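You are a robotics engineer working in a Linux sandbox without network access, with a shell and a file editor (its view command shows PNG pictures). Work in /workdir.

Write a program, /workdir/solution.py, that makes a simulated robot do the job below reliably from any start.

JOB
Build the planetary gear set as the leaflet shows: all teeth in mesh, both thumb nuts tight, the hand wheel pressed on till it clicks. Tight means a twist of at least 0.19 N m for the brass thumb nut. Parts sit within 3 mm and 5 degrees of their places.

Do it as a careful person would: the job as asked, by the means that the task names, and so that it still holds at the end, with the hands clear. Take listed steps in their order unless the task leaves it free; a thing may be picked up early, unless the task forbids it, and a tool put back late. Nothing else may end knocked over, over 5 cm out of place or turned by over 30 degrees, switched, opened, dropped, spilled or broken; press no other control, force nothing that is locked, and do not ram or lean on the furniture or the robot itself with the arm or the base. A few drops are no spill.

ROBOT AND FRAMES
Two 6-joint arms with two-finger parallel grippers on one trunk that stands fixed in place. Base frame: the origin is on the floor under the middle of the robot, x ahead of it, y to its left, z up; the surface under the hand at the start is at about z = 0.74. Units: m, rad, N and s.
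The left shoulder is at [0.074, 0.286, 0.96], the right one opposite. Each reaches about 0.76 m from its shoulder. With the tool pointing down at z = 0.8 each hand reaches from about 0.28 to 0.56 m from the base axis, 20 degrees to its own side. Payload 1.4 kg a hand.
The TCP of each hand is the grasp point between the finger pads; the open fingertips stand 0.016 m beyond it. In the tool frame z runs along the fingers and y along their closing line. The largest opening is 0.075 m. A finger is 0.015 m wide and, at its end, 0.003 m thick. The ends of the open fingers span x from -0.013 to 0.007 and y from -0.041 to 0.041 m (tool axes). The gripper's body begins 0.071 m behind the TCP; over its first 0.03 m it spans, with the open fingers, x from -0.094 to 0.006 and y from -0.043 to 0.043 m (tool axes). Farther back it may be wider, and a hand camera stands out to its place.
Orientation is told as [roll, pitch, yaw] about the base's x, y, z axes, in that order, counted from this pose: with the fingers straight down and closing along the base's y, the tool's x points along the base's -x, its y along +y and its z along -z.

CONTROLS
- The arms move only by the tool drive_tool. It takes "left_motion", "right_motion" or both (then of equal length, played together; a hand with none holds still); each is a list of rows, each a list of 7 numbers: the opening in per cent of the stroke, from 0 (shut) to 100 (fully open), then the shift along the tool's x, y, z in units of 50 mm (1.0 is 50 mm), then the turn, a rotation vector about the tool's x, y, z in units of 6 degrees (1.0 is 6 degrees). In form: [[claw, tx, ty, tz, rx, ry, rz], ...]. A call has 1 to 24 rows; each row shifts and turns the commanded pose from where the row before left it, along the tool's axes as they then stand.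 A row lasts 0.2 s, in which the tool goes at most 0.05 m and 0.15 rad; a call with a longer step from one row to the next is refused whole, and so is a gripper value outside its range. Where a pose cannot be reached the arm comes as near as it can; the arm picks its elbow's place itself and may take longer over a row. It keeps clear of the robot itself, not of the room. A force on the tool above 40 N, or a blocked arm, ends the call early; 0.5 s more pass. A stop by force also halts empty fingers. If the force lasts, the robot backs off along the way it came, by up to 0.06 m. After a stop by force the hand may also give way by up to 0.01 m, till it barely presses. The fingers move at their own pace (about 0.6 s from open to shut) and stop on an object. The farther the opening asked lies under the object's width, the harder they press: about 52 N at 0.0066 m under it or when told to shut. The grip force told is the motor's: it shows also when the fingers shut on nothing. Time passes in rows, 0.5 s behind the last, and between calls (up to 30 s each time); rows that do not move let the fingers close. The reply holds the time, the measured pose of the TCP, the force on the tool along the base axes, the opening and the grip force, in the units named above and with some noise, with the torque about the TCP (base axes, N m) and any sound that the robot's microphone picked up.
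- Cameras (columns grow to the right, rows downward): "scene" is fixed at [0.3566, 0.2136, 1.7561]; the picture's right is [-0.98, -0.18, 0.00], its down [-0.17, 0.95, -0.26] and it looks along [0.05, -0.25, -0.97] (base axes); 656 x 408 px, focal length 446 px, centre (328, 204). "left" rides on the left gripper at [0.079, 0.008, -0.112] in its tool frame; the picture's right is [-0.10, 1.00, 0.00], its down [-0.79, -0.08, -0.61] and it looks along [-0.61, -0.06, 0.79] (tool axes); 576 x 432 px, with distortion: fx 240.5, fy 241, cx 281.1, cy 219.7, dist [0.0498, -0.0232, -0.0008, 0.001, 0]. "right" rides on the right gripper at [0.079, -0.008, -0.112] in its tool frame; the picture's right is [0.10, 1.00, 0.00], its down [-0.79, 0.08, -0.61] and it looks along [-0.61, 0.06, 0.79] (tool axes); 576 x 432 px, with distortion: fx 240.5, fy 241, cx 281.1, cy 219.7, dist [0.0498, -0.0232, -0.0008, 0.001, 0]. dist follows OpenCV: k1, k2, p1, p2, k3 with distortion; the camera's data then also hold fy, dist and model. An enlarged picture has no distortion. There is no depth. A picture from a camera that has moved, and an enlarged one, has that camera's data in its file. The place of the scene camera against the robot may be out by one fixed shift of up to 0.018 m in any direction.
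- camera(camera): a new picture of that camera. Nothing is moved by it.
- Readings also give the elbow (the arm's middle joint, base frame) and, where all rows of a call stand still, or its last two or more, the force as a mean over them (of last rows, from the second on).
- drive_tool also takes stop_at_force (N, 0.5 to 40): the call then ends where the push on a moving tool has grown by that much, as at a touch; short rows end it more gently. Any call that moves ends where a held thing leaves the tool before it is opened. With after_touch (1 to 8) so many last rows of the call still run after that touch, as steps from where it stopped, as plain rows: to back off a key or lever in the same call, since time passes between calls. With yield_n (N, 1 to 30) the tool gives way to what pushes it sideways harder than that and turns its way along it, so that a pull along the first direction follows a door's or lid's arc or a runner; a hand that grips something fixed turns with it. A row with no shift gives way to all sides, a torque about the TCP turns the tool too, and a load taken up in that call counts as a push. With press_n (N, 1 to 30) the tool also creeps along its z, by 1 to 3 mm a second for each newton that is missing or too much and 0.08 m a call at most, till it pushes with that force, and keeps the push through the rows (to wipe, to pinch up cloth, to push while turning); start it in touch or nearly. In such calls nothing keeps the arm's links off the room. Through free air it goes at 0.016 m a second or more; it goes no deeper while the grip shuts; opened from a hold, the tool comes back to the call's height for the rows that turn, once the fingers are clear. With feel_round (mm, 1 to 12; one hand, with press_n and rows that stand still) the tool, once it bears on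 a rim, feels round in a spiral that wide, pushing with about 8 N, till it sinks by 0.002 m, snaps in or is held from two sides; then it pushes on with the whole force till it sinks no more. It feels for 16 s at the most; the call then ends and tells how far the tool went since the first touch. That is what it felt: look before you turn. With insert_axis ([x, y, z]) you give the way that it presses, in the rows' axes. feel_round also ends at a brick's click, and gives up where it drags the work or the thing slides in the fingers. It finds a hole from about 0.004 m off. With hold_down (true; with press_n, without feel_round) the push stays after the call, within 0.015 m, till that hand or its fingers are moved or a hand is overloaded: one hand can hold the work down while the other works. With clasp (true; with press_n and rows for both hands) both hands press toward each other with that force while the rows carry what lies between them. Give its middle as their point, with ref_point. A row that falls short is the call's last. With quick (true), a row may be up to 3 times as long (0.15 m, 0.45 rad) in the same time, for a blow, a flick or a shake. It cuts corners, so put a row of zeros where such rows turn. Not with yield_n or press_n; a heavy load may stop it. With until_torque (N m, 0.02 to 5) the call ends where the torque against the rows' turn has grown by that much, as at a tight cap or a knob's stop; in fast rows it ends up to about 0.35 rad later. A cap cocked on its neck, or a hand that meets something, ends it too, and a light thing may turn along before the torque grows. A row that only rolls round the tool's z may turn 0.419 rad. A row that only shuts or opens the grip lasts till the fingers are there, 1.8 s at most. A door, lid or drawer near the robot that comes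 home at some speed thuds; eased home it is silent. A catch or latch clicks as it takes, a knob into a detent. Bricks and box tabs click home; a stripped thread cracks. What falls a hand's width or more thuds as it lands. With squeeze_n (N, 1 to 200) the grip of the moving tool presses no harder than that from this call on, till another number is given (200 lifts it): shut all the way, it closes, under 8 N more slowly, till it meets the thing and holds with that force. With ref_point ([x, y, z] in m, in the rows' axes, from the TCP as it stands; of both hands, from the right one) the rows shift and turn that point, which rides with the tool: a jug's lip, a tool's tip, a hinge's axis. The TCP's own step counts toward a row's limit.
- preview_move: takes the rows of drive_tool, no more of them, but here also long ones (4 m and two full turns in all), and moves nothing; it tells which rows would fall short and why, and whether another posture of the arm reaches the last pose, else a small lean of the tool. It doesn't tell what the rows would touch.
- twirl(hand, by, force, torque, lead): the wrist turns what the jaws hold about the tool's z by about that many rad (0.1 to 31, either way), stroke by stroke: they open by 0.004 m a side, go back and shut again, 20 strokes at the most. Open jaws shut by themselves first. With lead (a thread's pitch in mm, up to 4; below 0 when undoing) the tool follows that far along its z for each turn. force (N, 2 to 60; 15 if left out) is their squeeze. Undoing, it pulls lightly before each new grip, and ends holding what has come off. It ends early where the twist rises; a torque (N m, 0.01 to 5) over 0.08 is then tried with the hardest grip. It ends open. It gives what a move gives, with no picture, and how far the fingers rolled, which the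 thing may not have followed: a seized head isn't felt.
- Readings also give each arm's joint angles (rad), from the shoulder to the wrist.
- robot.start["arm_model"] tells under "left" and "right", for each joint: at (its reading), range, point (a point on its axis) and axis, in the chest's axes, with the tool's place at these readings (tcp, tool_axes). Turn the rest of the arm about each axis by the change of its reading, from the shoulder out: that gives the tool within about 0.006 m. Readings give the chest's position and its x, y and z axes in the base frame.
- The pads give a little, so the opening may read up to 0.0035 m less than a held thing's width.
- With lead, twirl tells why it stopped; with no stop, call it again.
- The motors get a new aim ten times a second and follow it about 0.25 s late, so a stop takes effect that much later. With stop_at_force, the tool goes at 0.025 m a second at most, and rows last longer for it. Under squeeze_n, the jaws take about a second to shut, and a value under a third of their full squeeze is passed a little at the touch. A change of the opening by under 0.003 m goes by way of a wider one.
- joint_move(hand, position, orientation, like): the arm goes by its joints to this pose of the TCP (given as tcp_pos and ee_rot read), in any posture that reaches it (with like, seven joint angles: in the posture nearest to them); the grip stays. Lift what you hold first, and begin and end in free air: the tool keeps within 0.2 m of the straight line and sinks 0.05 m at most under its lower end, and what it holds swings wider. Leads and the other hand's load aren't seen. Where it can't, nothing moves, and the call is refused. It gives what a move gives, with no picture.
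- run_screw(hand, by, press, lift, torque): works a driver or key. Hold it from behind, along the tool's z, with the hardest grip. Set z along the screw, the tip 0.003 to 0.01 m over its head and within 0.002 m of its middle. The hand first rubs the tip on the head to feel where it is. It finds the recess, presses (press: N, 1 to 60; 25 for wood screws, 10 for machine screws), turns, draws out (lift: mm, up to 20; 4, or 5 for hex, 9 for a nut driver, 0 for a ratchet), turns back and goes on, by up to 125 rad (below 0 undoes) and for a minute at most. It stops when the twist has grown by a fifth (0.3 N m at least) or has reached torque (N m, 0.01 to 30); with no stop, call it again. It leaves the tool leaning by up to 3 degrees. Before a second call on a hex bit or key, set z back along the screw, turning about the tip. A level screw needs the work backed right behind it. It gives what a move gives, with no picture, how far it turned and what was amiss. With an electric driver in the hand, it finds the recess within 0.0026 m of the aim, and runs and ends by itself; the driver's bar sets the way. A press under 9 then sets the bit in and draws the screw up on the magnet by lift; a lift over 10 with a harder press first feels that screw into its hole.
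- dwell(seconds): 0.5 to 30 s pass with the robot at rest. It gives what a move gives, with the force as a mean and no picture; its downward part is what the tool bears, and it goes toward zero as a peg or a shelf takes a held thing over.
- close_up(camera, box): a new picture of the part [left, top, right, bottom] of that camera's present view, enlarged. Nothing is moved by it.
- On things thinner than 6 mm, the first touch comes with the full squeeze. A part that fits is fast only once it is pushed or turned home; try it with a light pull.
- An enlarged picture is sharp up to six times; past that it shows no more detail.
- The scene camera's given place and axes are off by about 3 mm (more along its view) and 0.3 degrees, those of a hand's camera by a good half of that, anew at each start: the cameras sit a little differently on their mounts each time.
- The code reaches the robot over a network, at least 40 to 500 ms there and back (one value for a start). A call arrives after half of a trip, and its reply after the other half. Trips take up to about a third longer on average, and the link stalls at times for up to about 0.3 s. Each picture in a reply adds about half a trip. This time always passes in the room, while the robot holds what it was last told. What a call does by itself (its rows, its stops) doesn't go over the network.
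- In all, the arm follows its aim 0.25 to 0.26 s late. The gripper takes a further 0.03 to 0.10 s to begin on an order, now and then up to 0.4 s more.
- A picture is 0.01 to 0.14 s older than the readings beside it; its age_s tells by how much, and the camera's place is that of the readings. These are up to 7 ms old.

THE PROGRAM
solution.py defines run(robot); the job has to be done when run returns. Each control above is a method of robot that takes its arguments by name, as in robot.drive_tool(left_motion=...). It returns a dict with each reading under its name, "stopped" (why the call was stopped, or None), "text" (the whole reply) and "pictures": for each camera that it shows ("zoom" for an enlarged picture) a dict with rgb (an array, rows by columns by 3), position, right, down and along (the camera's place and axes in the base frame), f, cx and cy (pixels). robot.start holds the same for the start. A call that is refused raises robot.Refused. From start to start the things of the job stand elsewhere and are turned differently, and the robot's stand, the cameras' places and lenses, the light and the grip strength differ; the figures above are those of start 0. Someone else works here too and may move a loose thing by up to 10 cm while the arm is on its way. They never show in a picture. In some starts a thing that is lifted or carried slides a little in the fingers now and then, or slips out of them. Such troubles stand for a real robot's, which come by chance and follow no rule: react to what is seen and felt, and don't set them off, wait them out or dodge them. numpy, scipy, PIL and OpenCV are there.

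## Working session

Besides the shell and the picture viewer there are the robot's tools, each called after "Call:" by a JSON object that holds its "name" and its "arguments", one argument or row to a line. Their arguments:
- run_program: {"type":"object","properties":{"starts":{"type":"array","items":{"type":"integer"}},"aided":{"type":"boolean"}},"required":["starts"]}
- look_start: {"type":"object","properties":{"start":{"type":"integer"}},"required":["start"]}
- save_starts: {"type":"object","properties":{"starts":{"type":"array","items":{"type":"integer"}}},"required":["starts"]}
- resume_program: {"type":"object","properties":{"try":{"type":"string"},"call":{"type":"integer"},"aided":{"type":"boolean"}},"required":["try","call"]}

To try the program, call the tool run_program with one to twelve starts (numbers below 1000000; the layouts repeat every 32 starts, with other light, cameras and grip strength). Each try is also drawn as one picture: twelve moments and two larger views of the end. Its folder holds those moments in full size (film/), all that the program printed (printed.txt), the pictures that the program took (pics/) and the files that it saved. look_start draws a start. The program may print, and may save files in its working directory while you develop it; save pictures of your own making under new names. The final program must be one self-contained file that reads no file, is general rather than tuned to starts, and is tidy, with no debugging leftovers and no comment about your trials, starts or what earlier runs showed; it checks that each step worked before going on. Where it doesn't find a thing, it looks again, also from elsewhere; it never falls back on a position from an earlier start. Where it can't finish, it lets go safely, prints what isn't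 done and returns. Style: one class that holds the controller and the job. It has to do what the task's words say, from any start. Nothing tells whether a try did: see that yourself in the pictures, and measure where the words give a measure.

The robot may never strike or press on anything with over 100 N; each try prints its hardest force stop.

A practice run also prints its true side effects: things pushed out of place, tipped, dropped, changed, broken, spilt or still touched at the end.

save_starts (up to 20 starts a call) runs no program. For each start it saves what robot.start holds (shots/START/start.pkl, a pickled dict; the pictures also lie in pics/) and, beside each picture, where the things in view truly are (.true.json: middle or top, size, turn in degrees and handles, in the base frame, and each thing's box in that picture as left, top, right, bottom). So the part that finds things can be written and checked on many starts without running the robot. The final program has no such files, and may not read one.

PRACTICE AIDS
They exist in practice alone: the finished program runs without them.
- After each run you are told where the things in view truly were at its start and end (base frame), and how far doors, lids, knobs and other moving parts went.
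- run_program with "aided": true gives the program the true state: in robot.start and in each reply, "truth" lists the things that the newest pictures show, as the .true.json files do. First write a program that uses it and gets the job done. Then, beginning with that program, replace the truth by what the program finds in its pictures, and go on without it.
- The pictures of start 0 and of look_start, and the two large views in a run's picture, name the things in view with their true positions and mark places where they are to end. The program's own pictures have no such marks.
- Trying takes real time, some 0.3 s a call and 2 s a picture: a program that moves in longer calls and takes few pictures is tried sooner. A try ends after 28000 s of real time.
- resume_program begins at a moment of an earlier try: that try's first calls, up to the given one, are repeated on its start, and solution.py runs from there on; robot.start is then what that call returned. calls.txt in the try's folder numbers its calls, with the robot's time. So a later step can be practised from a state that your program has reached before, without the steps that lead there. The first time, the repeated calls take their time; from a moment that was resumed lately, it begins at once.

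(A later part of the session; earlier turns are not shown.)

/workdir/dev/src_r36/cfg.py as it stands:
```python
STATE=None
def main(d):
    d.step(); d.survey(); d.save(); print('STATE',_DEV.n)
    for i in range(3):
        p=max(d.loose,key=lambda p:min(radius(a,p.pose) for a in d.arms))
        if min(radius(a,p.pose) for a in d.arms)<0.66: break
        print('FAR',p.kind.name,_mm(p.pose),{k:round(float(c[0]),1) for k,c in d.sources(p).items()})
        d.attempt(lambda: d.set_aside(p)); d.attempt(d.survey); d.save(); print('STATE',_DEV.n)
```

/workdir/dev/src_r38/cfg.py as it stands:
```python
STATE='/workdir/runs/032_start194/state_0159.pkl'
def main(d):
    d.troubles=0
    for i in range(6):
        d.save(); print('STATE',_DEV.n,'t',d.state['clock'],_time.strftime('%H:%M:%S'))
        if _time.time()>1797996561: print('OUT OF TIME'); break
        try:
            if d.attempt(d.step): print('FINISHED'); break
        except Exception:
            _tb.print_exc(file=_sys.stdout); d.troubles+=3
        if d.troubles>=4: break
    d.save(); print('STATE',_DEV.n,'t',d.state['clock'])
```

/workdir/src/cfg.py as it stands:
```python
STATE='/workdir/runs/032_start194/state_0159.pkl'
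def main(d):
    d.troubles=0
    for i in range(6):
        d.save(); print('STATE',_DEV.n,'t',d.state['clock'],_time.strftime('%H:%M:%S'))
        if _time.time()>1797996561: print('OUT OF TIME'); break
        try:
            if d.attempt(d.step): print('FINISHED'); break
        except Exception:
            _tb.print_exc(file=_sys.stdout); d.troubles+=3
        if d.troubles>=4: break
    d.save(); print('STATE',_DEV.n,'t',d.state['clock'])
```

View /tmp/m330.png

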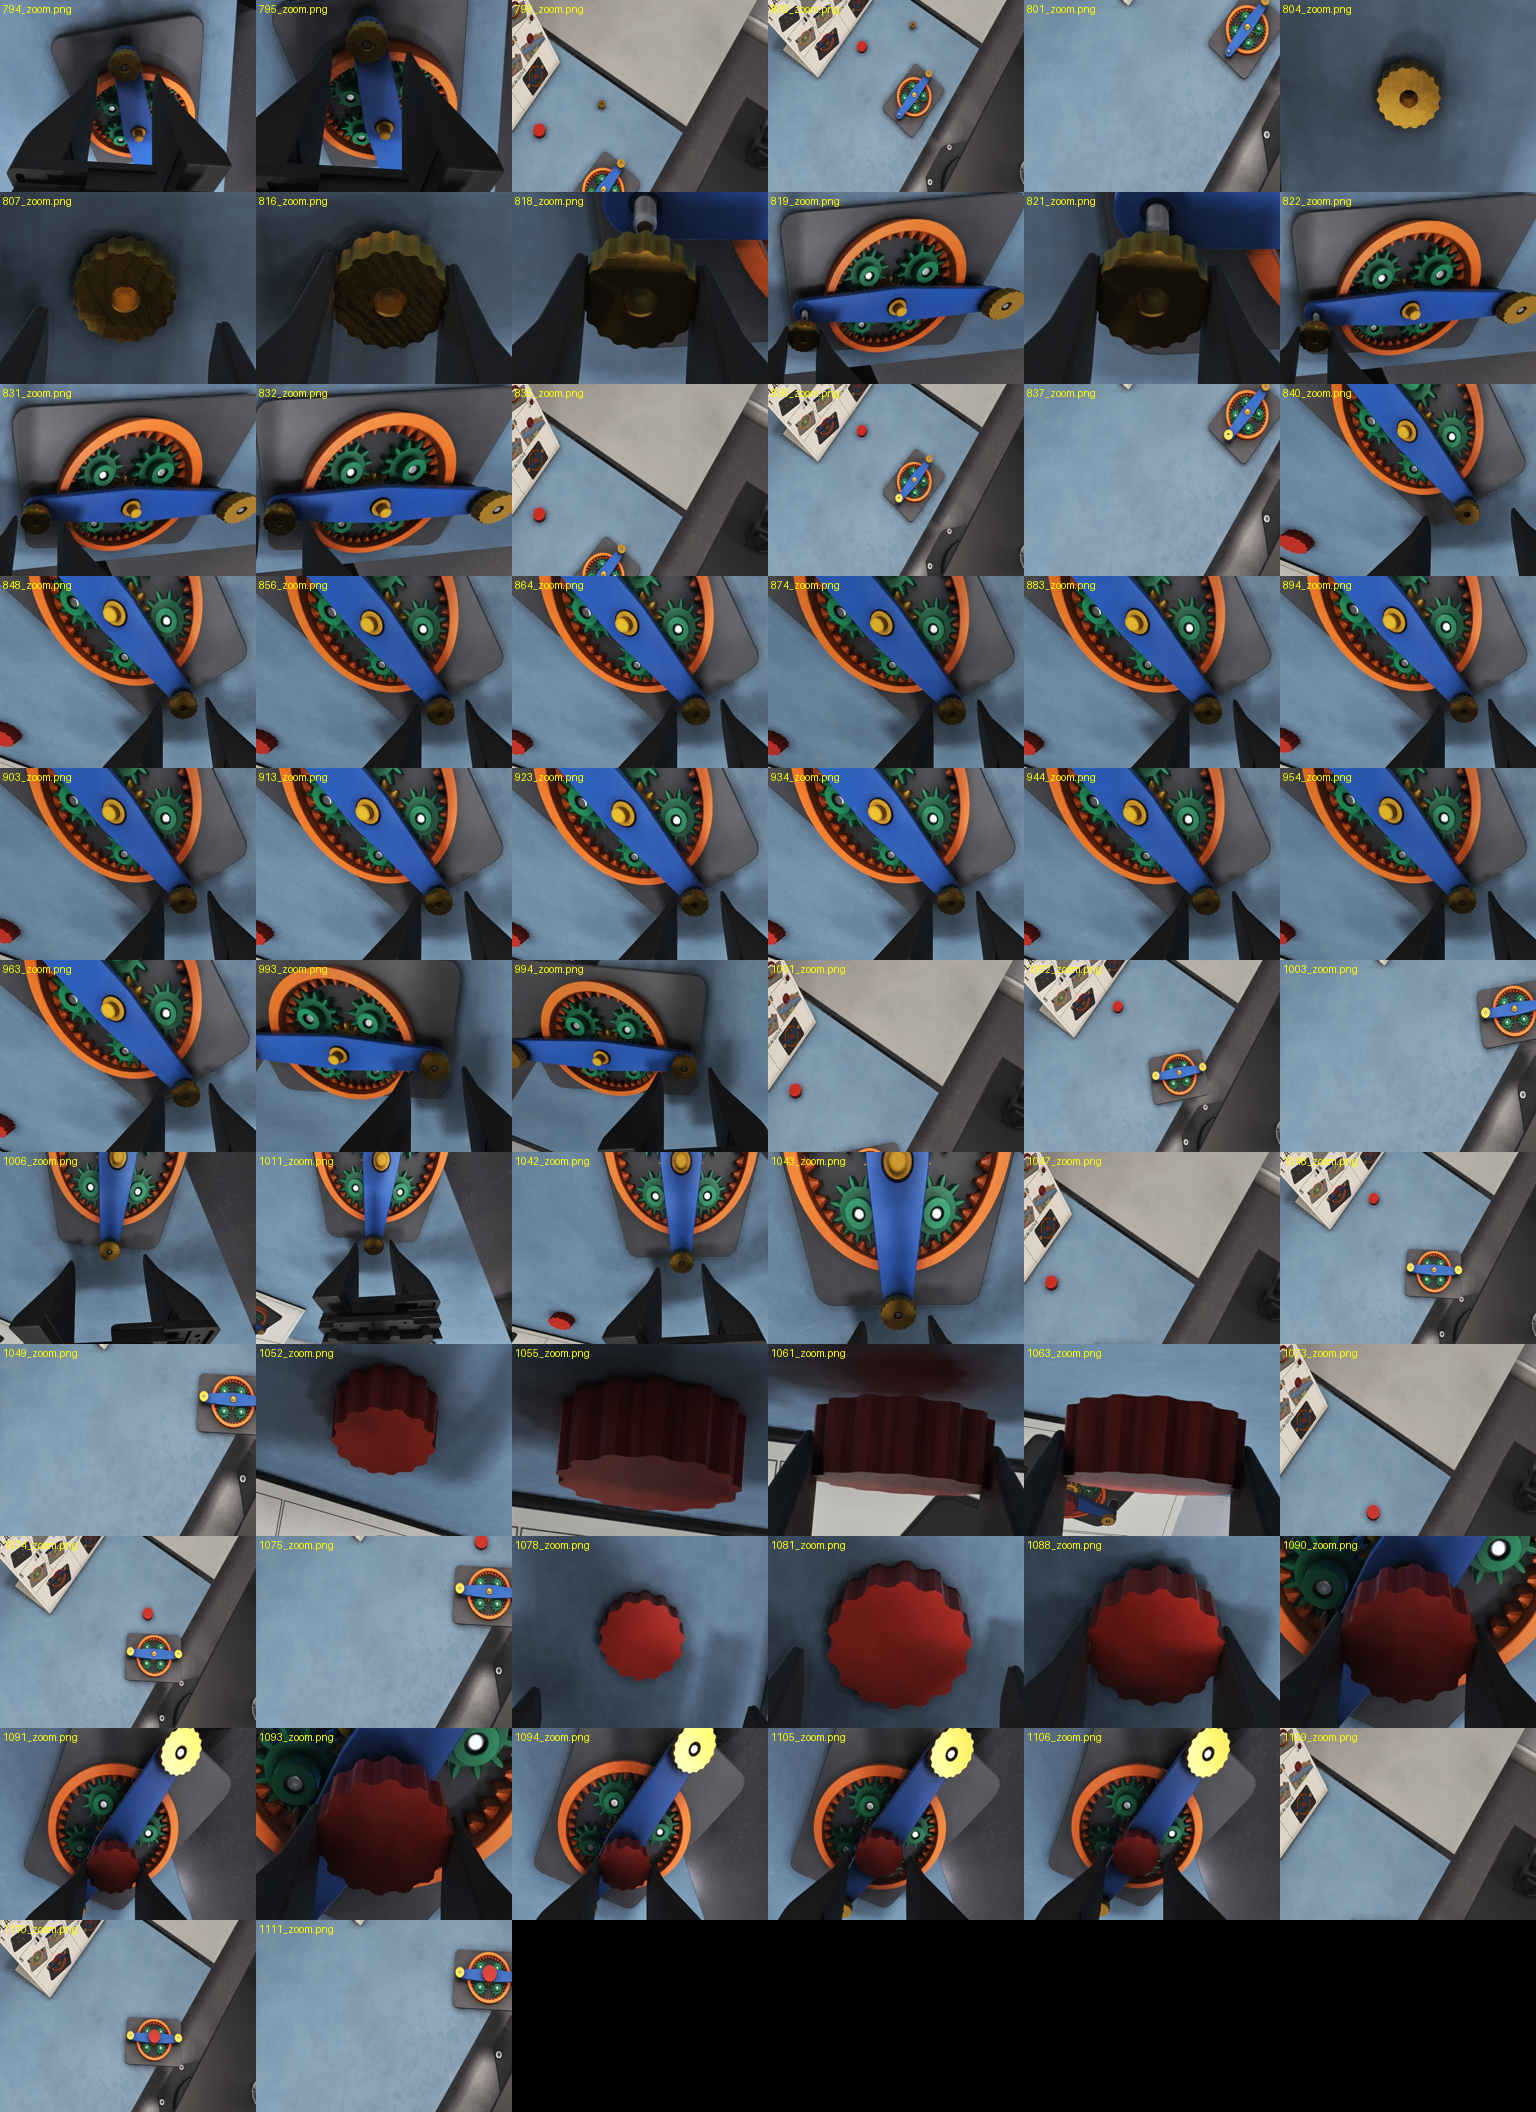

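```bash
cd /workdir && cat src/d_dev.py; cat src/mk.sh; cat dev/go.sh; ls dev | head -80; ls *.md notes* 2>/dev/null
```

```text
# ======================================================================== DEV
import json as _json, pickle as _pk, sys as _sys, os as _os, time as _time, traceback as _tb, glob as _glob
np.set_printoptions(precision=1, suppress=True, linewidth=200)
_KINDS = [PLATE] + LEAFLET_ORDER + [HOOK]
class _P(_pk.Pickler):
    def persistent_id(s, o):
        for i, k in enumerate(_KINDS):
            if o is k or (isinstance(o, Record) and getattr(o, 'name', 0) == 'plate' and i == 0): return i
class _U(_pk.Unpickler):
    def persistent_load(s, i): return _KINDS[i]
def _mm(T): return f"({T[0,3]*1e3:.1f} {T[1,3]*1e3:.1f} {T[2,3]*1e3:.1f} yaw {heading(T)/DEG:.1f} lean {lean(T)/DEG:.1f})"
_DEV = Record(truth=None, n=0, views=[], times={}, last=[])
_find, _fit, _make_view = find, fit, make_view
def make_view(picture, T, cast):
    v = _make_view(picture, T, cast); v.n = _DEV.n; v.cast = cast; v.pic = {k: x for k, x in picture.items() if k != 'rgb'}; return v
def _logview(tag, view, args):
    _os.makedirs('v', exist_ok=True)
    with open(f'v/{view.n:03d}_{len(_DEV.views)}.pkl', 'wb') as f:
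        _P(f).dump(dict(tag=tag, n=view.n, pic=view.pic, pose=view.pose, cast=view.cast, clear=np.packbits(view.clear > 0.5), shape=view.clear.shape, args=args))
    _DEV.views.append(0)
_find_fallen = find_fallen
def find_fallen(view, part, reach, others, axis):
    _DEV.quiet = True
    try: r = _find_fallen(view, part, reach, others, axis)
    finally: _DEV.quiet = False
    _logview('fallen', view, (Record(**vars(part)), None, reach, axis, others, r))
    print(f"   [{view.n}] FALLEN {part.kind.name} {r.share:.2f}/{r.count} at {_mm(r.pose)} low {corners(r.kind.solids, r.pose)[:,2].min()*1e3:.1f}{_true(r)}")
    return r
def find(view, thing, sigma, reach, others=()):
    r = _find(view, thing, sigma, reach, others); angles = None
    if getattr(_DEV, 'quiet', 0): return r
    _logview('find', view, (thing, sigma, reach, angles, others, r))
    D = inv(thing.pose) @ r.pose
    print(f"   [{view.n}] {thing.kind.name} {r.share:.2f}/{r.count} d {(r.pose-thing.pose)[:3,3]*1e3} r {rotvec(D)/DEG} at {_mm(r.pose)}{_true(r)}")
    return r
def fit(view, k, guess, sigma, *a, **kw):
    r = _fit(view, k, guess, sigma, *a, **kw)
    if sigma[0] == 0.5: _DEV.last = (_DEV.last + [f"{r.share:.2f}/{r.shown}"])[-5:]
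    return r
def _true(r):
    try:
        c = apply(r.pose, [0, 0, r.kind.height / 2]); L = _DEV.truth if isinstance(_DEV.truth, list) else _DEV.truth['things']
        t = min((t for t in L if r.kind.name in t['name']), key=lambda t: np.linalg.norm(c - t['centre']))
        return f" TRUE {(t['centre'] - c) * 1e3} tilt {t['tilt']}"
    except Exception: return ''
class Dev(GearSetBuilder):
    def call(self, tool, **a):
        _DEV.n += 1
        t0, c0 = _time.time(), self.state.get('clock', 0)
        r = GearSetBuilder.call(self, tool, **a)
        e = _DEV.times.setdefault(tool, [0, 0, 0]); e[0] += 1; e[1] += _time.time() - t0; e[2] += self.state.get('clock', 0) - c0
        t = r.get('text', '')
        if r.get('truth') and r.get('pictures'):
            _DEV.truth = r['truth']
            with open('truth.txt', 'a') as f: print(_json.dumps([_DEV.n, r.get('clock'), r['truth']]), file=f)
        if r.get('stopped') or any(w in t.lower() for w in ('sound', 'hear', 'click', 'thud', 'crack', 'short')): print(f"   [{_DEV.n}] !! {r.get('stopped')} | {[l for l in t.splitlines() if not l.startswith(('left_', 'right_', 'clock', 'chest'))]}")
        return r
    def save(self):
        with open(f'state_{_DEV.n:04d}.pkl', 'wb') as f:
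            d = {k: v for k, v in self.__dict__.items() if k != 'robot' and not callable(v)}
            d['state'] = {k: v for k, v in d['state'].items() if k != 'pictures'}
            d['room'] = None if self.room is None else self.room.astype(np.float16)
            _P(f).dump(d)
    @classmethod
    def load(cls, robot, path):
        self = cls.__new__(cls); self.__dict__.update(_U(open(path, 'rb')).load()); self.robot = robot
        if self.room is not None: self.room = self.room.astype(np.float32)
        for a in self.arms: a.adrift = getattr(a, 'adrift', False)
        self.__dict__.setdefault('margin', MARGIN); self.__dict__.setdefault('calibrated', True)
        for f in self.fallen: f.__dict__.setdefault('tries', 0)
        for k, v in GearSetBuilder(robot).__dict__.items() if 'scene' in robot.start.get('pictures', {}) and 'left' in robot.start['pictures'] else (): self.__dict__.setdefault(k, v)
        _DEV.n = int(path[-8:-4]); return self
def _trace(name, show=lambda s, r, *a, **k: ''):
    f = getattr(GearSetBuilder, name)
    def g(self, *a, **k):
        t0 = _time.process_time(); n0 = _DEV.n
        r = f(self, *a, **k)
        print(f"[{n0}-{_DEV.n}] {name} {show(self, r, *a, **k)} cpu {_time.process_time()-t0:.1f}", flush=True); return r
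    setattr(Dev, name, g)
_trace('survey', lambda s, r: _mm(s.plate.pose) + ' ' + ' '.join(f"{p.kind.name[:2]}({p.pose[0,3]*1e3:.0f},{p.pose[1,3]*1e3:.0f}|{p.score:.2f})" for p in s.loose))
_trace('calibrate_arm', lambda s, r, a: f"{a.name} base {a.errors[:3]*1e3} {a.errors[3:6]/DEG} q {a.errors[6:12]/DEG} sag {a.errors[12:15]/DEG} cam {a.errors[15:18]*1e3} {a.errors[18:]/DEG}")
_trace('pick', lambda s, r, p, t: f"{p.kind.name} {r.arm.name} tilt {180-lean(r.grasp)/DEG:.0f} cost {r.cost:.1f} w {s.width(r.arm)*1e3:.1f}")
_trace('settle', lambda s, r, a, T, **k: f"err {(s.where(a)-T)[:3,3]*1e3} {turn_between(s.where(a),T)/DEG:.1f} lead {s.lead(a)*1e3}")
_trace('lower', lambda s, r, a, T, *x, **k: f"{r} err {(s.where(a)-T)[:3,3]*1e3} {turn_between(s.where(a),T)/DEG:.1f} lead {s.lead(a)*1e3} F {s.state[a.name+'_contact_force']}")
_trace('plan_stroke', lambda s, r, n: f"{s.trial} n {len(r[1])} r {radius(r[0], s.nut_place(n))*1e3:.0f}")
_trace('sits', lambda s, r, a, n: f"{n.kind.name} {r} {_DEV.last}")
_trace('stroke', lambda s, r, a, n, k, **_: f"{r} z {(s.where(a)-s.plate.pose@n.seat)[2,3]*1e3:.1f} est {(n.pose-n.seat)[2,3]*1e3:.1f} M {s.state[a.name+'_moment']} F {s.state[a.name+'_contact_force']}")
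_trace('descend', lambda s, r, a, T, h: f"err {(s.where(a)-raised(T,h[-1]*MM))[:3,3]*1e3} {turn_between(s.where(a),T)/DEG:.1f} lead {s.lead(a)*1e3}")
_trace('insert', lambda s, r, a, seat: f"{a.load.kind.name} {s.trial} elbow {joints_for(a,s.where(a))[2]:.2f} t {s.state['clock']}")
_trace('press_home', lambda s, r, a, c: f"F {s.state[a.name+'_contact_force']} w {s.width(a)*1e3:.1f}")
_trace('take', lambda s, r, p, plan: f"{p.kind.name} lean {lean(p.pose)/DEG:.0f} {plan.key} cost {plan.cost:.1f} w {s.width(plan.arm)*1e3:.1f}")
_trace('put_down', lambda s, r, a, place: f"{_mm(place)} tool {to_cylinder(a, s.where(a))[3:]/DEG} r {radius(a, place)*1e3:.0f}")
_trace('work_place', lambda s, r: _mm(r) + f" strain {s.strain(r):.2f}")
_trace('free_spot', lambda s, r, p, *a, **k: p.kind.name + ' ' + _mm(next(iter(r.values()))[1]))
_trace('drag', lambda s, r, t, k, d: f"{k.name} {d*1e3} {_mm(t.pose)}")
def run(robot):
    out, _sys.stdout = _sys.stdout, open('log.txt', 'w', buffering=1)
    cfg = {}
    exec(open('/workdir/src/cfg.py').read(), globals(), cfg)
    d = Dev.load(robot, cfg['STATE']) if cfg.get('STATE') else Dev(robot)
    t0 = _time.time()
    try: cfg['main'](d)
    except Exception: _tb.print_exc(file=_sys.stdout); print('CRASH', file=out); d.save()
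    finally: _sys.stdout = out; print('fitted', len(d.fitted), 'troubles', d.troubles, 'MB', __import__('resource').getrusage(0).ru_maxrss // 1024, 'TIMES', {k: np.round(v).tolist() for k, v in _DEV.times.items()}, 'cpu', round(_time.process_time()), 'wall', round(_time.time() - t0), _time.strftime('%H:%M:%S', _time.gmtime(t0)))
cd /workdir/src; cat a_base.py b_vision.py c_job.py > final.py; if [ "$1" = final ]; then cp final.py ../solution.py; else cat final.py d_dev.py > ../solution.py; fi; python3 -c "import ast;ast.parse(open('../solution.py').read())"
#!/bin/sh
# go.sh RUN:START CALL STEPS MAXTROUBLES MINUTES
if [ "$1" = 0 ]; then S=None; else S="'/workdir/runs/$(printf %03d ${1%%:*})_start${1##*:}/state_$(printf %04d $2).pkl'"; fi
cat > /workdir/src/cfg.py <<EOT
STATE=$S
def main(d):
    d.troubles=0
    for i in range($3):
        d.save(); print('STATE',_DEV.n,'t',d.state['clock'],_time.strftime('%H:%M:%S'))
        if _time.time()>$(( $(date +%s) + 60*${5:-70} )): print('OUT OF TIME'); break
        try:
            if d.attempt(d.step): print('FINISHED'); break
        except Exception:
            _tb.print_exc(file=_sys.stdout); d.troubles+=3
        if d.troubles>=${4:-4}: break
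    d.save(); print('STATE',_DEV.n,'t',d.state['clock'])
EOT
sh /workdir/src/mk.sh
__pycache__
bench.py
cal0.py
cal0_left.pkl
cal0_right.pkl
cams.py
chk.py
ctx.sh
dbg.py
drift.py
exp.sh
exp_drop.py
exp_nut.py
exp_whole.py
fall.py
geo.py
go.sh
kin.py
lib.py
log.sh
masks.py
mont.py
onplate.py
park.py
plan.py
plaus.py
plaus2.py
scn.py
show.py
sl.py
slides.py
slides2.py
src_before_r20
src_r20
src_r23
src_r24
src_r25
src_r25b
src_r28
src_r29
src_r32
src_r36
src_r38
stand.py
sub.py
surv.py
surv2.py
vis.py
vw.py
```

```bash
cd /workdir && grep -il "torque\|stroke" runs/*/printed.txt | tail -40; ls runs | wc -l
```

```text
runs/015_start0/printed.txt
134
```

```bash
cd /workdir && cat dev/exp_nut.py; cat dev/exp.sh; grep -l "stroke" runs/*/log.txt | tail -50 | tr '\n' ' '; echo; for f in $(grep -l "stroke True" runs/*/log.txt | tail -14); do echo "== $f"; grep " stroke " $f | cut -c1-150 | awk '{print}' | grep -B2 "stroke True"; done
```

```text
def main(d,END=END):
    d.troubles=0
    rng=np.random.default_rng(int(abs(d.arms[0].mount[0,3])*1e7+d.state["clock"]*10+abs(d.state["right_tcp_pos"][1])*1e6))
    plan={9,10,int(rng.choice([0,1,2,3,4,5,6,7,8,11]))}; print('DROPS AT',plan)
    align,call=d.align,d.call
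    def dropping(arm,seat):
        if len(d.fitted) in plan:
            plan.discard(len(d.fitted))
            def opening(tool,**a):
                key=arm.name+'_motion'
                if tool=='drive_tool' and key in a and len(a[key])>4:
                    r=min(len(a[key])-3,int(rng.integers(4,10))); d.call=call
                    a[key]=[row if i<r else [min(100,100*(arm.load.width+0.012)/STROKE)]+row[1:] for i,row in enumerate(a[key][:r+3])]
                    call(tool,**a); arm.command=d.reading(arm.name); arm.adrift=True; arm.opening=min(STROKE,arm.load.width+0.012)
                    print('DROP',arm.load.kind.name,'row',r,_mm(d.held(arm)[0].pose),'from plate %.0f'%(1e3*gap(d.held(arm)[0].pose,d.plate.pose)))
                    d.lose_load(arm)
                return call(tool,**a)
            d.call=opening
        try: return align(arm,seat)
        finally: d.call=call
    d.align=dropping
    for i in range(90):
        d.save(); print('STATE',_DEV.n,'t',d.state['clock'],_time.strftime('%H:%M:%S'))
        if _time.time()>END: print('OUT OF TIME'); break
        try:
            if d.attempt(d.step): print('FINISHED'); break
        except Exception:
            _tb.print_exc(file=_sys.stdout); d.troubles+=3; d.upset=True
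        if d.troubles>=16: break
    d.save(); print('STATE',_DEV.n,'t',d.state['clock'])
#!/bin/sh
# exp.sh FILE RUN:START CALL MINUTES
if [ "$2" = 0 ]; then S=None; else S="'/workdir/runs/$(printf %03d ${2%%:*})_start${2##*:}/state_$(printf %04d $3).pkl'"; fi
(echo "STATE=$S; END=$(( $(date +%s) + 60*$4 ))"; cat /workdir/dev/$1.py) > /workdir/src/cfg.py; sh /workdir/src/mk.sh
runs/020_start0/log.txt runs/020_start4/log.txt runs/020_start9/log.txt runs/024_start1/log.txt runs/024_start12/log.txt runs/024_start14/log.txt runs/024_start15/log.txt runs/024_start34/log.txt runs/024_start35/log.txt runs/024_start37/log.txt runs/024_start39/log.txt runs/024_start42/log.txt runs/024_start43/log.txt runs/024_start6/log.txt runs/024_start8/log.txt runs/025_start14/log.txt runs/025_start15/log.txt runs/025_start32/log.txt runs/025_start36/log.txt runs/025_start39/log.txt runs/025_start42/log.txt runs/025_start45/log.txt runs/025_start6/log.txt runs/025_start66/log.txt runs/025_start69/log.txt runs/025_start75/log.txt runs/029_start128/log.txt runs/029_start129/log.txt runs/029_start130/log.txt runs/029_start133/log.txt runs/029_start135/log.txt runs/029_start136/log.txt runs/029_start137/log.txt runs/029_start140/log.txt runs/029_start142/log.txt runs/032_start130/log.txt runs/032_start132/log.txt runs/032_start161/log.txt runs/032_start163/log.txt runs/032_start166/log.txt runs/032_start172/log.txt runs/032_start196/log.txt runs/032_start226/log.txt runs/032_start229/log.txt runs/032_start39/log.txt 
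== runs/029_start136/log.txt
[710-711] stroke False z 21.0 est 0.5 M [-0.11, -0.17, 0.02] F [-0.4, -0.9, 1.1] cpu 0.0
[719-720] stroke False z 21.4 est 0.0 M [-0.06, -0.14, -0.02] F [-0.9, 1.8, -0.9] cpu 0.0
[727-754] stroke True z 22.6 est 0.0 M [0.02, -0.09, 0.33] F [0.5, 0.6, 8.1] cpu 0.1
--
[900-901] stroke False z 19.7 est 0.5 M [0.07, -0.01, 0.01] F [0.1, 0.3, 4.0] cpu 0.0
[910-911] stroke False z 20.9 est 0.0 M [-0.24, 0.36, 0.05] F [3.2, 0.8, 7.2] cpu 0.0
[918-935] stroke True z 20.2 est 0.0 M [-0.06, -0.01, 0.31] F [0.0, -0.6, 6.0] cpu 0.1
== runs/029_start137/log.txt
[890-891] stroke False z 23.3 est 0.5 M [-0.02, -0.01, 0.01] F [1.5, -0.9, 6.8] cpu 0.0
[899-900] stroke False z 21.2 est 0.0 M [-0.12, 0.29, 0.09] F [0.8, -1.2, 6.9] cpu 0.0
[908-918] stroke True z 20.2 est 0.0 M [-0.06, -0.1, 0.29] F [-0.5, 0.8, 9.0] cpu 0.1
--
[1061-1062] stroke False z 20.2 est 0.5 M [-0.09, 0.0, 0.02] F [-0.7, 0.1, 4.7] cpu 0.0
[1070-1071] stroke False z 22.3 est 0.0 M [0.35, 0.42, 0.03] F [1.4, -2.9, 4.5] cpu 0.0
[1080-1102] stroke True z 19.9 est 0.0 M [0.07, 0.08, 0.3] F [-0.4, -0.7, 7.4] cpu 0.1
== runs/029_start140/log.txt
[729-730] stroke False z 23.4 est 0.5 M [-0.01, -0.02, -0.01] F [-0.4, -0.5, 1.7] cpu 0.1
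[736-737] stroke False z 21.1 est 0.0 M [-0.31, 0.19, 0.01] F [1.9, 2.6, 3.3] cpu 0.0
[744-767] stroke True z 21.9 est 0.0 M [-0.03, 0.12, 0.3] F [0.3, -0.9, 8.6] cpu 0.1
--
[950-951] stroke False z 26.1 est 0.5 M [0.0, -0.12, 0.02] F [-1.9, 1.2, 0.5] cpu 0.0
[960-961] stroke False z 25.2 est 0.0 M [-0.18, -0.18, 0.04] F [1.1, 1.2, 0.7] cpu 0.0
[970-995] stroke True z 21.0 est 0.0 M [-0.02, 0.13, 0.23] F [-0.3, 0.7, 8.5] cpu 0.1
== runs/029_start142/log.txt
[810-811] stroke False z 22.4 est 0.5 M [0.0, 0.0, 0.04] F [1.0, -1.4, 3.6] cpu 0.0
[820-821] stroke False z 21.3 est 0.0 M [-0.34, 0.33, 0.05] F [2.3, 1.6, 4.0] cpu 0.0
[828-853] stroke True z 20.0 est 0.0 M [-0.08, 0.15, 0.3] F [0.3, -0.3, 7.9] cpu 0.1
--
[1047-1048] stroke False z 20.9 est 0.0 M [-0.05, -0.13, 0.04] F [-0.7, 0.4, 2.2] cpu 0.1
[1057-1058] stroke False z 21.3 est 0.0 M [0.09, 0.14, 0.09] F [0.9, -0.7, 4.2] cpu 0.1
[1067-1073] stroke True z 20.6 est 0.0 M [0.01, 0.02, 0.32] F [0.6, 0.4, 3.7] cpu 0.1
== runs/032_start130/log.txt
[915-916] stroke False z 21.8 est 0.5 M [-0.05, -0.01, 0.05] F [-1.5, -1.9, 4.3] cpu 0.1
[924-925] stroke False z 21.1 est 0.0 M [0.31, 0.16, 0.04] F [-0.1, -3.2, 5.7] cpu 0.0
[933-946] stroke True z 21.3 est 0.0 M [-0.09, 0.07, 0.27] F [-0.6, -0.5, 8.8] cpu 0.1
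--
[1137-1138] stroke False z 22.5 est 0.5 M [-0.02, -0.03, 0.04] F [1.6, 1.0, 3.3] cpu 0.0
[1145-1146] stroke False z 21.4 est 0.0 M [0.14, 0.06, 0.07] F [0.9, -0.2, 3.6] cpu 0.1
[1155-1176] stroke True z 20.9 est 0.0 M [-0.1, -0.01, 0.28] F [-0.2, -0.8, 6.4] cpu 0.1
== runs/032_start132/log.txt
[792-793] stroke False z 22.9 est 0.5 M [0.06, 0.04, 0.04] F [1.6, -1.3, 4.1] cpu 0.0
[800-801] stroke False z 20.9 est 0.0 M [0.12, 0.0, 0.11] F [0.2, 0.0, 5.2] cpu 0.1
[809-829] stroke True z 19.9 est 0.0 M [0.18, 0.07, 0.33] F [0.2, -1.5, 7.9] cpu 0.1
--
[1020-1021] stroke False z 22.3 est 0.5 M [-0.02, -0.01, 0.03] F [-0.3, -1.5, 5.4] cpu 0.0
[1028-1029] stroke False z 21.3 est 0.0 M [-0.17, -0.2, 0.03] F [0.4, 0.1, 4.0] cpu 0.0
[1038-1058] stroke True z 20.9 est 0.0 M [0.12, 0.01, 0.28] F [0.6, -0.6, 7.5] cpu 0.1
== runs/032_start161/log.txt
[640-641] stroke False z 20.7 est 0.5 M [-0.02, 0.09, 0.03] F [0.0, -0.6, 2.5] cpu 0.0
[650-651] stroke False z 21.9 est 0.0 M [0.33, -0.27, 0.05] F [-2.5, -2.5, 1.2] cpu 0.1
[659-681] stroke True z 23.6 est 0.0 M [-0.01, 0.07, 0.26] F [-0.1, 0.0, 6.6] cpu 0.1
--
[896-897] stroke False z 20.3 est 0.5 M [0.06, 0.04, 0.05] F [-1.6, 0.3, -0.3] cpu 0.0
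[905-906] stroke False z 23.3 est 0.0 M [-0.16, -0.21, 0.07] F [-3.5, 1.4, 1.6] cpu 0.0
[913-930] stroke True z 22.5 est 0.0 M [-0.07, -0.07, 0.27] F [-0.2, -0.8, 10.0] cpu 0.1
== runs/032_start163/log.txt
[901-902] stroke False z 23.7 est 0.5 M [0.03, -0.05, 0.0] F [0.5, -0.4, 3.5] cpu 0.0
[909-910] stroke False z 21.2 est 0.0 M [0.01, -0.18, 0.02] F [0.3, 0.0, 4.6] cpu 0.0
[919-941] stroke True z 20.4 est 0.0 M [0.02, 0.19, 0.27] F [0.1, -0.7, 6.9] cpu 0.1
--
[1118-1119] stroke False z 22.1 est 0.5 M [0.01, -0.05, 0.01] F [0.9, 0.4, 6.3] cpu 0.0
[1127-1128] stroke False z 21.6 est 0.0 M [0.34, -0.3, -0.01] F [-0.6, -1.3, 3.1] cpu 0.1
[1136-1159] stroke True z 21.1 est 0.0 M [0.0, 0.33, 0.25] F [1.0, -1.5, 7.7] cpu 0.1
== runs/032_start166/log.txt
[727-728] stroke False z 19.1 est 0.5 M [-0.06, 0.06, 0.01] F [-0.4, -0.5, 2.8] cpu 0.0
[737-738] stroke False z 20.7 est 0.0 M [-0.37, 0.35, 0.05] F [3.0, 1.2, 3.9] cpu 0.0
[746-763] stroke True z 19.7 est 0.0 M [-0.01, 0.09, 0.28] F [0.8, -1.1, 8.0] cpu 0.1
--
[966-967] stroke False z 19.4 est 0.5 M [-0.07, 0.06, 0.03] F [0.4, -0.9, 3.0] cpu 0.0
[975-976] stroke False z 21.5 est 0.0 M [0.1, 0.36, 0.01] F [2.9, -0.6, 2.0] cpu 0.0
[985-1008] stroke True z 19.5 est 0.0 M [0.39, -0.12, 0.27] F [-2.3, -1.3, 7.8] cpu 0.1
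[1032-1041] stroke True z 19.7 est 0.0 M [0.08, 0.12, 0.3] F [-1.2, -1.0, 7.8] cpu 0.1
== runs/032_start172/log.txt
[715-716] stroke False z 20.7 est 0.5 M [-0.1, 0.03, 0.04] F [1.9, 0.6, 4.6] cpu 0.0
[725-726] stroke False z 20.9 est 0.0 M [-0.23, 0.16, 0.07] F [1.8, 1.4, 4.1] cpu 0.0
[733-750] stroke True z 20.7 est 0.0 M [-0.09, -0.02, 0.31] F [-0.3, 0.4, 8.5] cpu 0.1
--
[964-965] stroke False z 19.7 est 0.5 M [-0.06, -0.12, 0.03] F [1.8, -0.5, 0.6] cpu 0.0
[974-975] stroke False z 21.4 est 0.0 M [0.23, 0.25, -0.01] F [2.0, 0.1, 0.1] cpu 0.0
[984-1006] stroke True z 17.8 est 0.0 M [0.22, 0.1, 0.31] F [-0.8, -2.4, 8.8] cpu 0.1
== runs/032_start196/log.txt
[713-714] stroke False z 23.6 est 0.5 M [-0.04, -0.02, 0.04] F [-0.9, -1.6, 4.4] cpu 0.0
[721-722] stroke False z 21.1 est 0.0 M [0.05, 0.44, 0.13] F [3.5, -2.4, 3.4] cpu 0.1
[729-751] stroke True z 18.1 est 0.0 M [-0.07, 0.09, 0.31] F [-0.1, -0.7, 7.4] cpu 0.1
--
[978-979] stroke False z 21.0 est 0.5 M [-0.04, -0.05, 0.04] F [0.2, -0.2, 4.5] cpu 0.0
[986-987] stroke False z 20.8 est 0.0 M [-0.25, -0.33, 0.04] F [-0.9, 0.7, 5.8] cpu 0.0
[994-1018] stroke True z 20.3 est 0.0 M [0.32, 0.1, 0.27] F [-0.8, -2.5, 7.1] cpu 0.1
== runs/032_start226/log.txt
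[779-780] stroke False z 22.9 est 0.5 M [-0.02, -0.03, 0.1] F [-0.2, 0.6, 3.7] cpu 0.0
[787-788] stroke False z 22.2 est 0.0 M [0.14, -0.41, 0.07] F [-0.3, 0.6, 3.3] cpu 0.0
[797-821] stroke True z 20.2 est 0.0 M [0.02, 0.18, 0.33] F [0.8, -0.4, 8.0] cpu 0.1
--
[991-992] stroke False z 22.3 est 0.5 M [-0.03, -0.05, 0.05] F [-2.2, -0.1, 2.6] cpu 0.0
[999-1000] stroke False z 20.5 est 0.0 M [-0.06, -0.26, 0.04] F [-1.6, -0.6, 4.3] cpu 0.1
[1009-1030] stroke True z 20.4 est 0.0 M [-0.01, 0.07, 0.26] F [0.5, -0.4, 8.9] cpu 0.1
== runs/032_start229/log.txt
[705-706] stroke False z 20.5 est 0.5 M [-0.06, 0.05, 0.04] F [2.3, 0.2, 3.9] cpu 0.0
[715-716] stroke False z 21.0 est 0.0 M [-0.32, 0.28, 0.04] F [2.8, 0.3, 3.8] cpu 0.0
[724-742] stroke True z 21.7 est 0.0 M [0.0, 0.19, 0.31] F [0.6, 0.1, 8.4] cpu 0.1
--
[922-923] stroke False z 21.8 est 0.5 M [0.06, 0.11, 0.01] F [-1.2, -1.7, 5.3] cpu 0.0
[931-932] stroke False z 21.4 est 0.0 M [0.11, -0.1, 0.08] F [-3.1, -1.6, 7.0] cpu 0.1
[940-966] stroke True z 19.8 est 0.0 M [-0.15, 0.04, 0.31] F [-0.4, 0.3, 7.4] cpu 0.1
== runs/032_start39/log.txt
[732-733] stroke False z 21.0 est 0.5 M [0.0, -0.04, 0.03] F [0.9, -0.8, 1.8] cpu 0.0
[742-743] stroke False z 21.0 est 0.0 M [-0.27, -0.41, -0.02] F [-0.9, 1.5, 0.7] cpu 0.0
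[751-782] stroke True z 20.9 est 0.0 M [0.25, 0.09, 0.3] F [-0.7, -0.9, 7.6] cpu 0.1
--
[1049-1050] stroke False z 20.3 est 0.5 M [-0.07, 0.13, 0.09] F [2.0, 0.1, 2.0] cpu 0.0
[1057-1058] stroke False z 21.6 est 0.0 M [-0.16, 0.23, 0.05] F [2.0, 0.5, 4.8] cpu 0.0
[1065-1086] stroke True z 20.1 est 0.0 M [-0.06, 0.05, 0.29] F [1.2, 0.3, 8.4] cpu 0.1
```

```bash
cd /workdir && ls -la dev/src_* | head -40; for d in dev/src_before_r20 dev/src_r20 dev/src_r24 dev/src_r29; do echo "=== $d"; grep -n -A32 "def stroke" $d/c_job.py | head -60; done
```

```text
dev/src_before_r20:
total 164
drwxr-xr-x  2 agent agent  4096 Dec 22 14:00 .
drwxr-xr-x 14 agent agent  4096 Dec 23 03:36 ..
-rw-r--r--  1 agent agent 16174 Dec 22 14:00 a_base.py
-rw-r--r--  1 agent agent 13490 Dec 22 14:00 b_vision.py
-rw-r--r--  1 agent agent 39719 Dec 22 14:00 c_job.py
-rw-r--r--  1 agent agent   298 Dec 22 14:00 cfg.py
-rw-r--r--  1 agent agent  5036 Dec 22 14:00 d_dev.py
-rw-r--r--  1 agent agent 69175 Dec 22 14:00 final.py
-rw-r--r--  1 agent agent   232 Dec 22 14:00 mk.sh

dev/src_r20:
total 176
drwxr-xr-x  2 agent agent  4096 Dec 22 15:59 .
drwxr-xr-x 14 agent agent  4096 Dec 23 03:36 ..
-rw-r--r--  1 agent agent 16498 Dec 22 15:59 a_base.py
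-rw-r--r--  1 agent agent 13603 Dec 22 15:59 b_vision.py
-rw-r--r--  1 agent agent 41748 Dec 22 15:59 c_job.py
-rw-r--r--  1 agent agent   457 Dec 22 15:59 cfg.py
-rw-r--r--  1 agent agent  5637 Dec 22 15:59 d_dev.py
-rw-r--r--  1 agent agent 71849 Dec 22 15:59 final.py
-rw-r--r--  1 agent agent   232 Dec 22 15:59 mk.sh

dev/src_r23:
total 176
drwxr-xr-x  2 agent agent  4096 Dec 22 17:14 .
drwxr-xr-x 14 agent agent  4096 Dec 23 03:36 ..
-rw-r--r--  1 agent agent 17141 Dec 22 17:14 a_base.py
-rw-r--r--  1 agent agent 13776 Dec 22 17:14 b_vision.py
-rw-r--r--  1 agent agent 42386 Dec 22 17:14 c_job.py
-rw-r--r--  1 agent agent  3192 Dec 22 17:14 cfg.py
-rw-r--r--  1 agent agent  5975 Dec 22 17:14 d_dev.py
-rw-r--r--  1 agent agent 73303 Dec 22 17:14 final.py
-rw-r--r--  1 agent agent   232 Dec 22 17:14 mk.sh

dev/src_r24:
total 180
drwxr-xr-x  2 agent agent  4096 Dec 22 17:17 .
drwxr-xr-x 14 agent agent  4096 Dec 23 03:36 ..
=== dev/src_before_r20
601:    def stroke(self, arm, nut, steps):
602-        """Turns the gripped nut clockwise, slowly once it draws up. Returns whether it is tight."""
603-        axis, start = pose((self.plate.pose @ nut.pose)[:3, 3]), self.where(arm)
604-
605-        def turned(angle):
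606-            return axis @ spin(-angle, [0, 0, -PITCH * angle / math.tau]) @ inv(axis) @ start
607-
608-        end, tight = steps * 0.135, False
609-        reply = self.drive(arm, [turned(a) for a in np.linspace(0, end, steps + 1)], push=3, until_torque=0.1)
610-        angle = wrap(heading(start) - heading(self.where(arm)) - end / 2) + end / 2
611-        if reply["stopped"] or reply[arm.name + "_moment"][2] > 0.1:
612-            while angle < end and not tight:
613-                twist_read = self.state[arm.name + "_moment"][2]
614-                angle = min(end, angle + (0.12 if twist_read < TIGHT / 2 else 0.05))
615-                reply = self.drive(arm, [turned(angle)], push=3 + 15 * max(twist_read, 0))
616-                tight = reply[arm.name + "_moment"][2] > TIGHT - 0.03 and self.torque(arm) > TIGHT
617-                print("    creep", round(angle, 2), reply[arm.name + "_moment"], reply[arm.name + "_contact_force"])
618-        nut.pose[2, 3] = max(nut.seat[2, 3], nut.pose[2, 3] - PITCH * angle / math.tau)
619-        return tight
620-
621-    def tighten(self, nut):
622-        """Runs a nut down its post, stroke by stroke, till it is tight."""
623-        arm = min(self.arms, key=lambda arm: radius(arm, self.plate.pose @ nut.pose))
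624-        width = NUT.handles[0][1]
625-        arm.opening = width + 0.01
626-        self.travel(arm, self.aloft(arm, self.arc(arm, nut)[0]))
627-        self.see_plate(arm)
628-        self.drive(arm, [raised(self.arc(arm, nut)[0], 0.012)], pace=0.01, rest=1)
629-        for _ in range(18):
630-            self.see_plate(arm)
631-            arc = self.arc(arm, nut)
632-            self.settle(arm, arc[0])
633-            self.set_jaws(arm, 0)
=== dev/src_r20
602:    def stroke(self, arm, nut, steps):
603-        """Turns the gripped nut clockwise, slowly once it draws up. Returns whether it is tight."""
604-        axis, start = pose((self.plate.pose @ nut.pose)[:3, 3]), self.where(arm)
605-
606-        def turned(angle):
607-            return axis @ spin(-angle, [0, 0, -PITCH * angle / math.tau]) @ inv(axis) @ start
608-
609-        end, tight = steps * 0.135, False
610-        reply = self.drive(arm, [turned(a) for a in np.linspace(0, end, steps + 1)], push=3, until_torque=0.1)
611-        angle = wrap(heading(start) - heading(self.where(arm)) - end / 2) + end / 2
612-        if reply["stopped"] or reply[arm.name + "_moment"][2] > 0.1:
613-            while angle < end and not tight:
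614-                twist_read = self.state[arm.name + "_moment"][2]
615-                angle = min(end, angle + (0.12 if twist_read < TIGHT / 2 else 0.05))
616-                reply = self.drive(arm, [turned(angle)], push=3 + 15 * max(twist_read, 0))
617-                tight = reply[arm.name + "_moment"][2] > TIGHT - 0.03 and self.torque(arm) > TIGHT
618-                print("    creep", round(angle, 2), reply[arm.name + "_moment"], reply[arm.name + "_contact_force"])
619-        nut.pose[2, 3] = max(nut.seat[2, 3], nut.pose[2, 3] - PITCH * angle / math.tau)
620-        return tight
621-
622-    def tighten(self, nut):
623-        """Runs a nut down its post, stroke by stroke, till it is tight."""
624-        arm = min(self.arms, key=lambda arm: radius(arm, self.plate.pose @ nut.pose))
625-        width = NUT.handles[0][1]
626-        arm.opening = width + 0.01
627-        self.travel(arm, self.aloft(arm, self.arc(arm, nut)[0]))
628-        self.see_plate(arm)
629-        self.drive(arm, [raised(self.arc(arm, nut)[0], 0.012)], pace=0.01, rest=1)
630-        for _ in range(18):
631-            self.see_plate(arm)
632-            arc = self.arc(arm, nut)
633-            self.settle(arm, arc[0])
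634-            self.set_jaws(arm, 0)
=== dev/src_r24
637:    def stroke(self, arm, nut, steps):
638-        """Turns the gripped nut clockwise, slowly once it draws up. Returns whether it is tight."""
639-        axis, start = pose((self.plate.pose @ nut.pose)[:3, 3]), self.where(arm)
640-
641-        def turned(angle):
642-            return axis @ spin(-angle, [0, 0, -PITCH * angle / math.tau]) @ inv(axis) @ start
643-
644-        angle, end, slow, strained, read, tight = 0, steps * 0.135, 0, 0, 0, False
645-        while angle < end and not tight:
646-            if slow:
647-                step = 0.12 if read < TIGHT / 2 else 0.05
648-                angle, strained = min(end, angle + step), strained + step * (read > TIGHT * 0.75)
649-                self.drive(arm, [turned(angle)], push=3 + 15 * max(read, 0))
650-            elif self.drive(arm, [turned(a) for a in np.arange(end, angle, -0.135)[::-1]], push=3, until_torque=0.2)["stopped"]:
651-                angle = max(angle, wrap(heading(start) - heading(self.where(arm)) - end / 2) + end / 2)
652-            else:
653-                angle = end
654-            read = self.state[arm.name + "_moment"][2]
655-            slow = 3 if read > 0.12 or not slow else slow - 1
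656-            # A twist that holds level for long is turning the plate, and will rise no more.
657-            enough = TIGHT - 0.05 * (strained > 0.45)
658-            tight = read > enough - 0.03 and self.torque(arm) > enough
659-        nut.pose[2, 3] = max(nut.seat[2, 3], nut.pose[2, 3] - PITCH * angle / math.tau)
660-        return tight
661-
662-    def tighten(self, nut):
663-        """Runs a nut down its post, stroke by stroke, till it is tight."""
664-        arm = min(self.arms, key=lambda arm: radius(arm, self.plate.pose @ nut.pose))
665-        width = NUT.handles[0][1]
666-        arm.opening = width + 0.01
667-        self.travel(arm, self.aloft(arm, self.arc(arm, nut)[0]))
668-        self.see_plate(arm)
669-        self.drive(arm, [raised(self.arc(arm, nut)[0], 0.012)], pace=0.01, rest=1)
=== dev/src_r29
799:    def stroke(self, arm, nut, end):
800-        """Turns the gripped nut clockwise by an angle, slowly once it draws up. Returns whether it is tight."""
801-        axis, start = self.nut_place(nut), self.where(arm)
802-
803-        def turned(angle):
804-            return axis @ spin(-angle, [0, 0, -PITCH * angle / math.tau]) @ inv(axis) @ start
805-
806-        angle, slow, strained, read, tight = 0, 0, 0, 0, False
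807-        while angle < end - 0.02 and not tight:
808-            if slow:
809-                step = 0.12 if read < TIGHT / 2 else 0.05
810-                angle, strained = min(end, angle + step), strained + step * (read > TIGHT * 0.75)
811-                self.drive(arm, [turned(angle)], push=3 + 15 * max(read, 0), squeeze_n=FULL_SQUEEZE)
812-            elif self.drive(arm, [turned(a) for a in np.arange(end, angle + 0.01, -STEP)[::-1]],
813-                            push=3, until_torque=0.2)["stopped"]:
814-                angle = max(angle, wrap(heading(start) - heading(self.where(arm)) - end / 2) + end / 2)
815-            else:
816-                angle = end
817-            read = self.state[arm.name + "_moment"][2]
818-            slow = 3 if read > 0.12 or not slow else slow - 1
819-            # A twist that holds level for long is turning the plate, and will rise no more.
820-            enough = TIGHT - 0.05 * (strained > 0.45)
821-            tight = read > enough - 0.03 and self.torque(arm) > enough
822-        nut.pose[2, 3] = max(nut.seat[2, 3], nut.pose[2, 3] - PITCH * angle / math.tau)
823-        return tight
824-
825-    def tighten(self, nut):
826-        """Runs a nut down its post, stroke by stroke, till it is tight or has drawn out of reach."""
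827-        arm, arc = self.plan_stroke(nut)
828-        span = STEP * (len(arc) - 1)
829-        arm.opening = STROKE
830-        self.travel(arm, self.aloft(arm, self.nut_place(nut) @ arc[0]))
831-        self.see_plate(arm)
```

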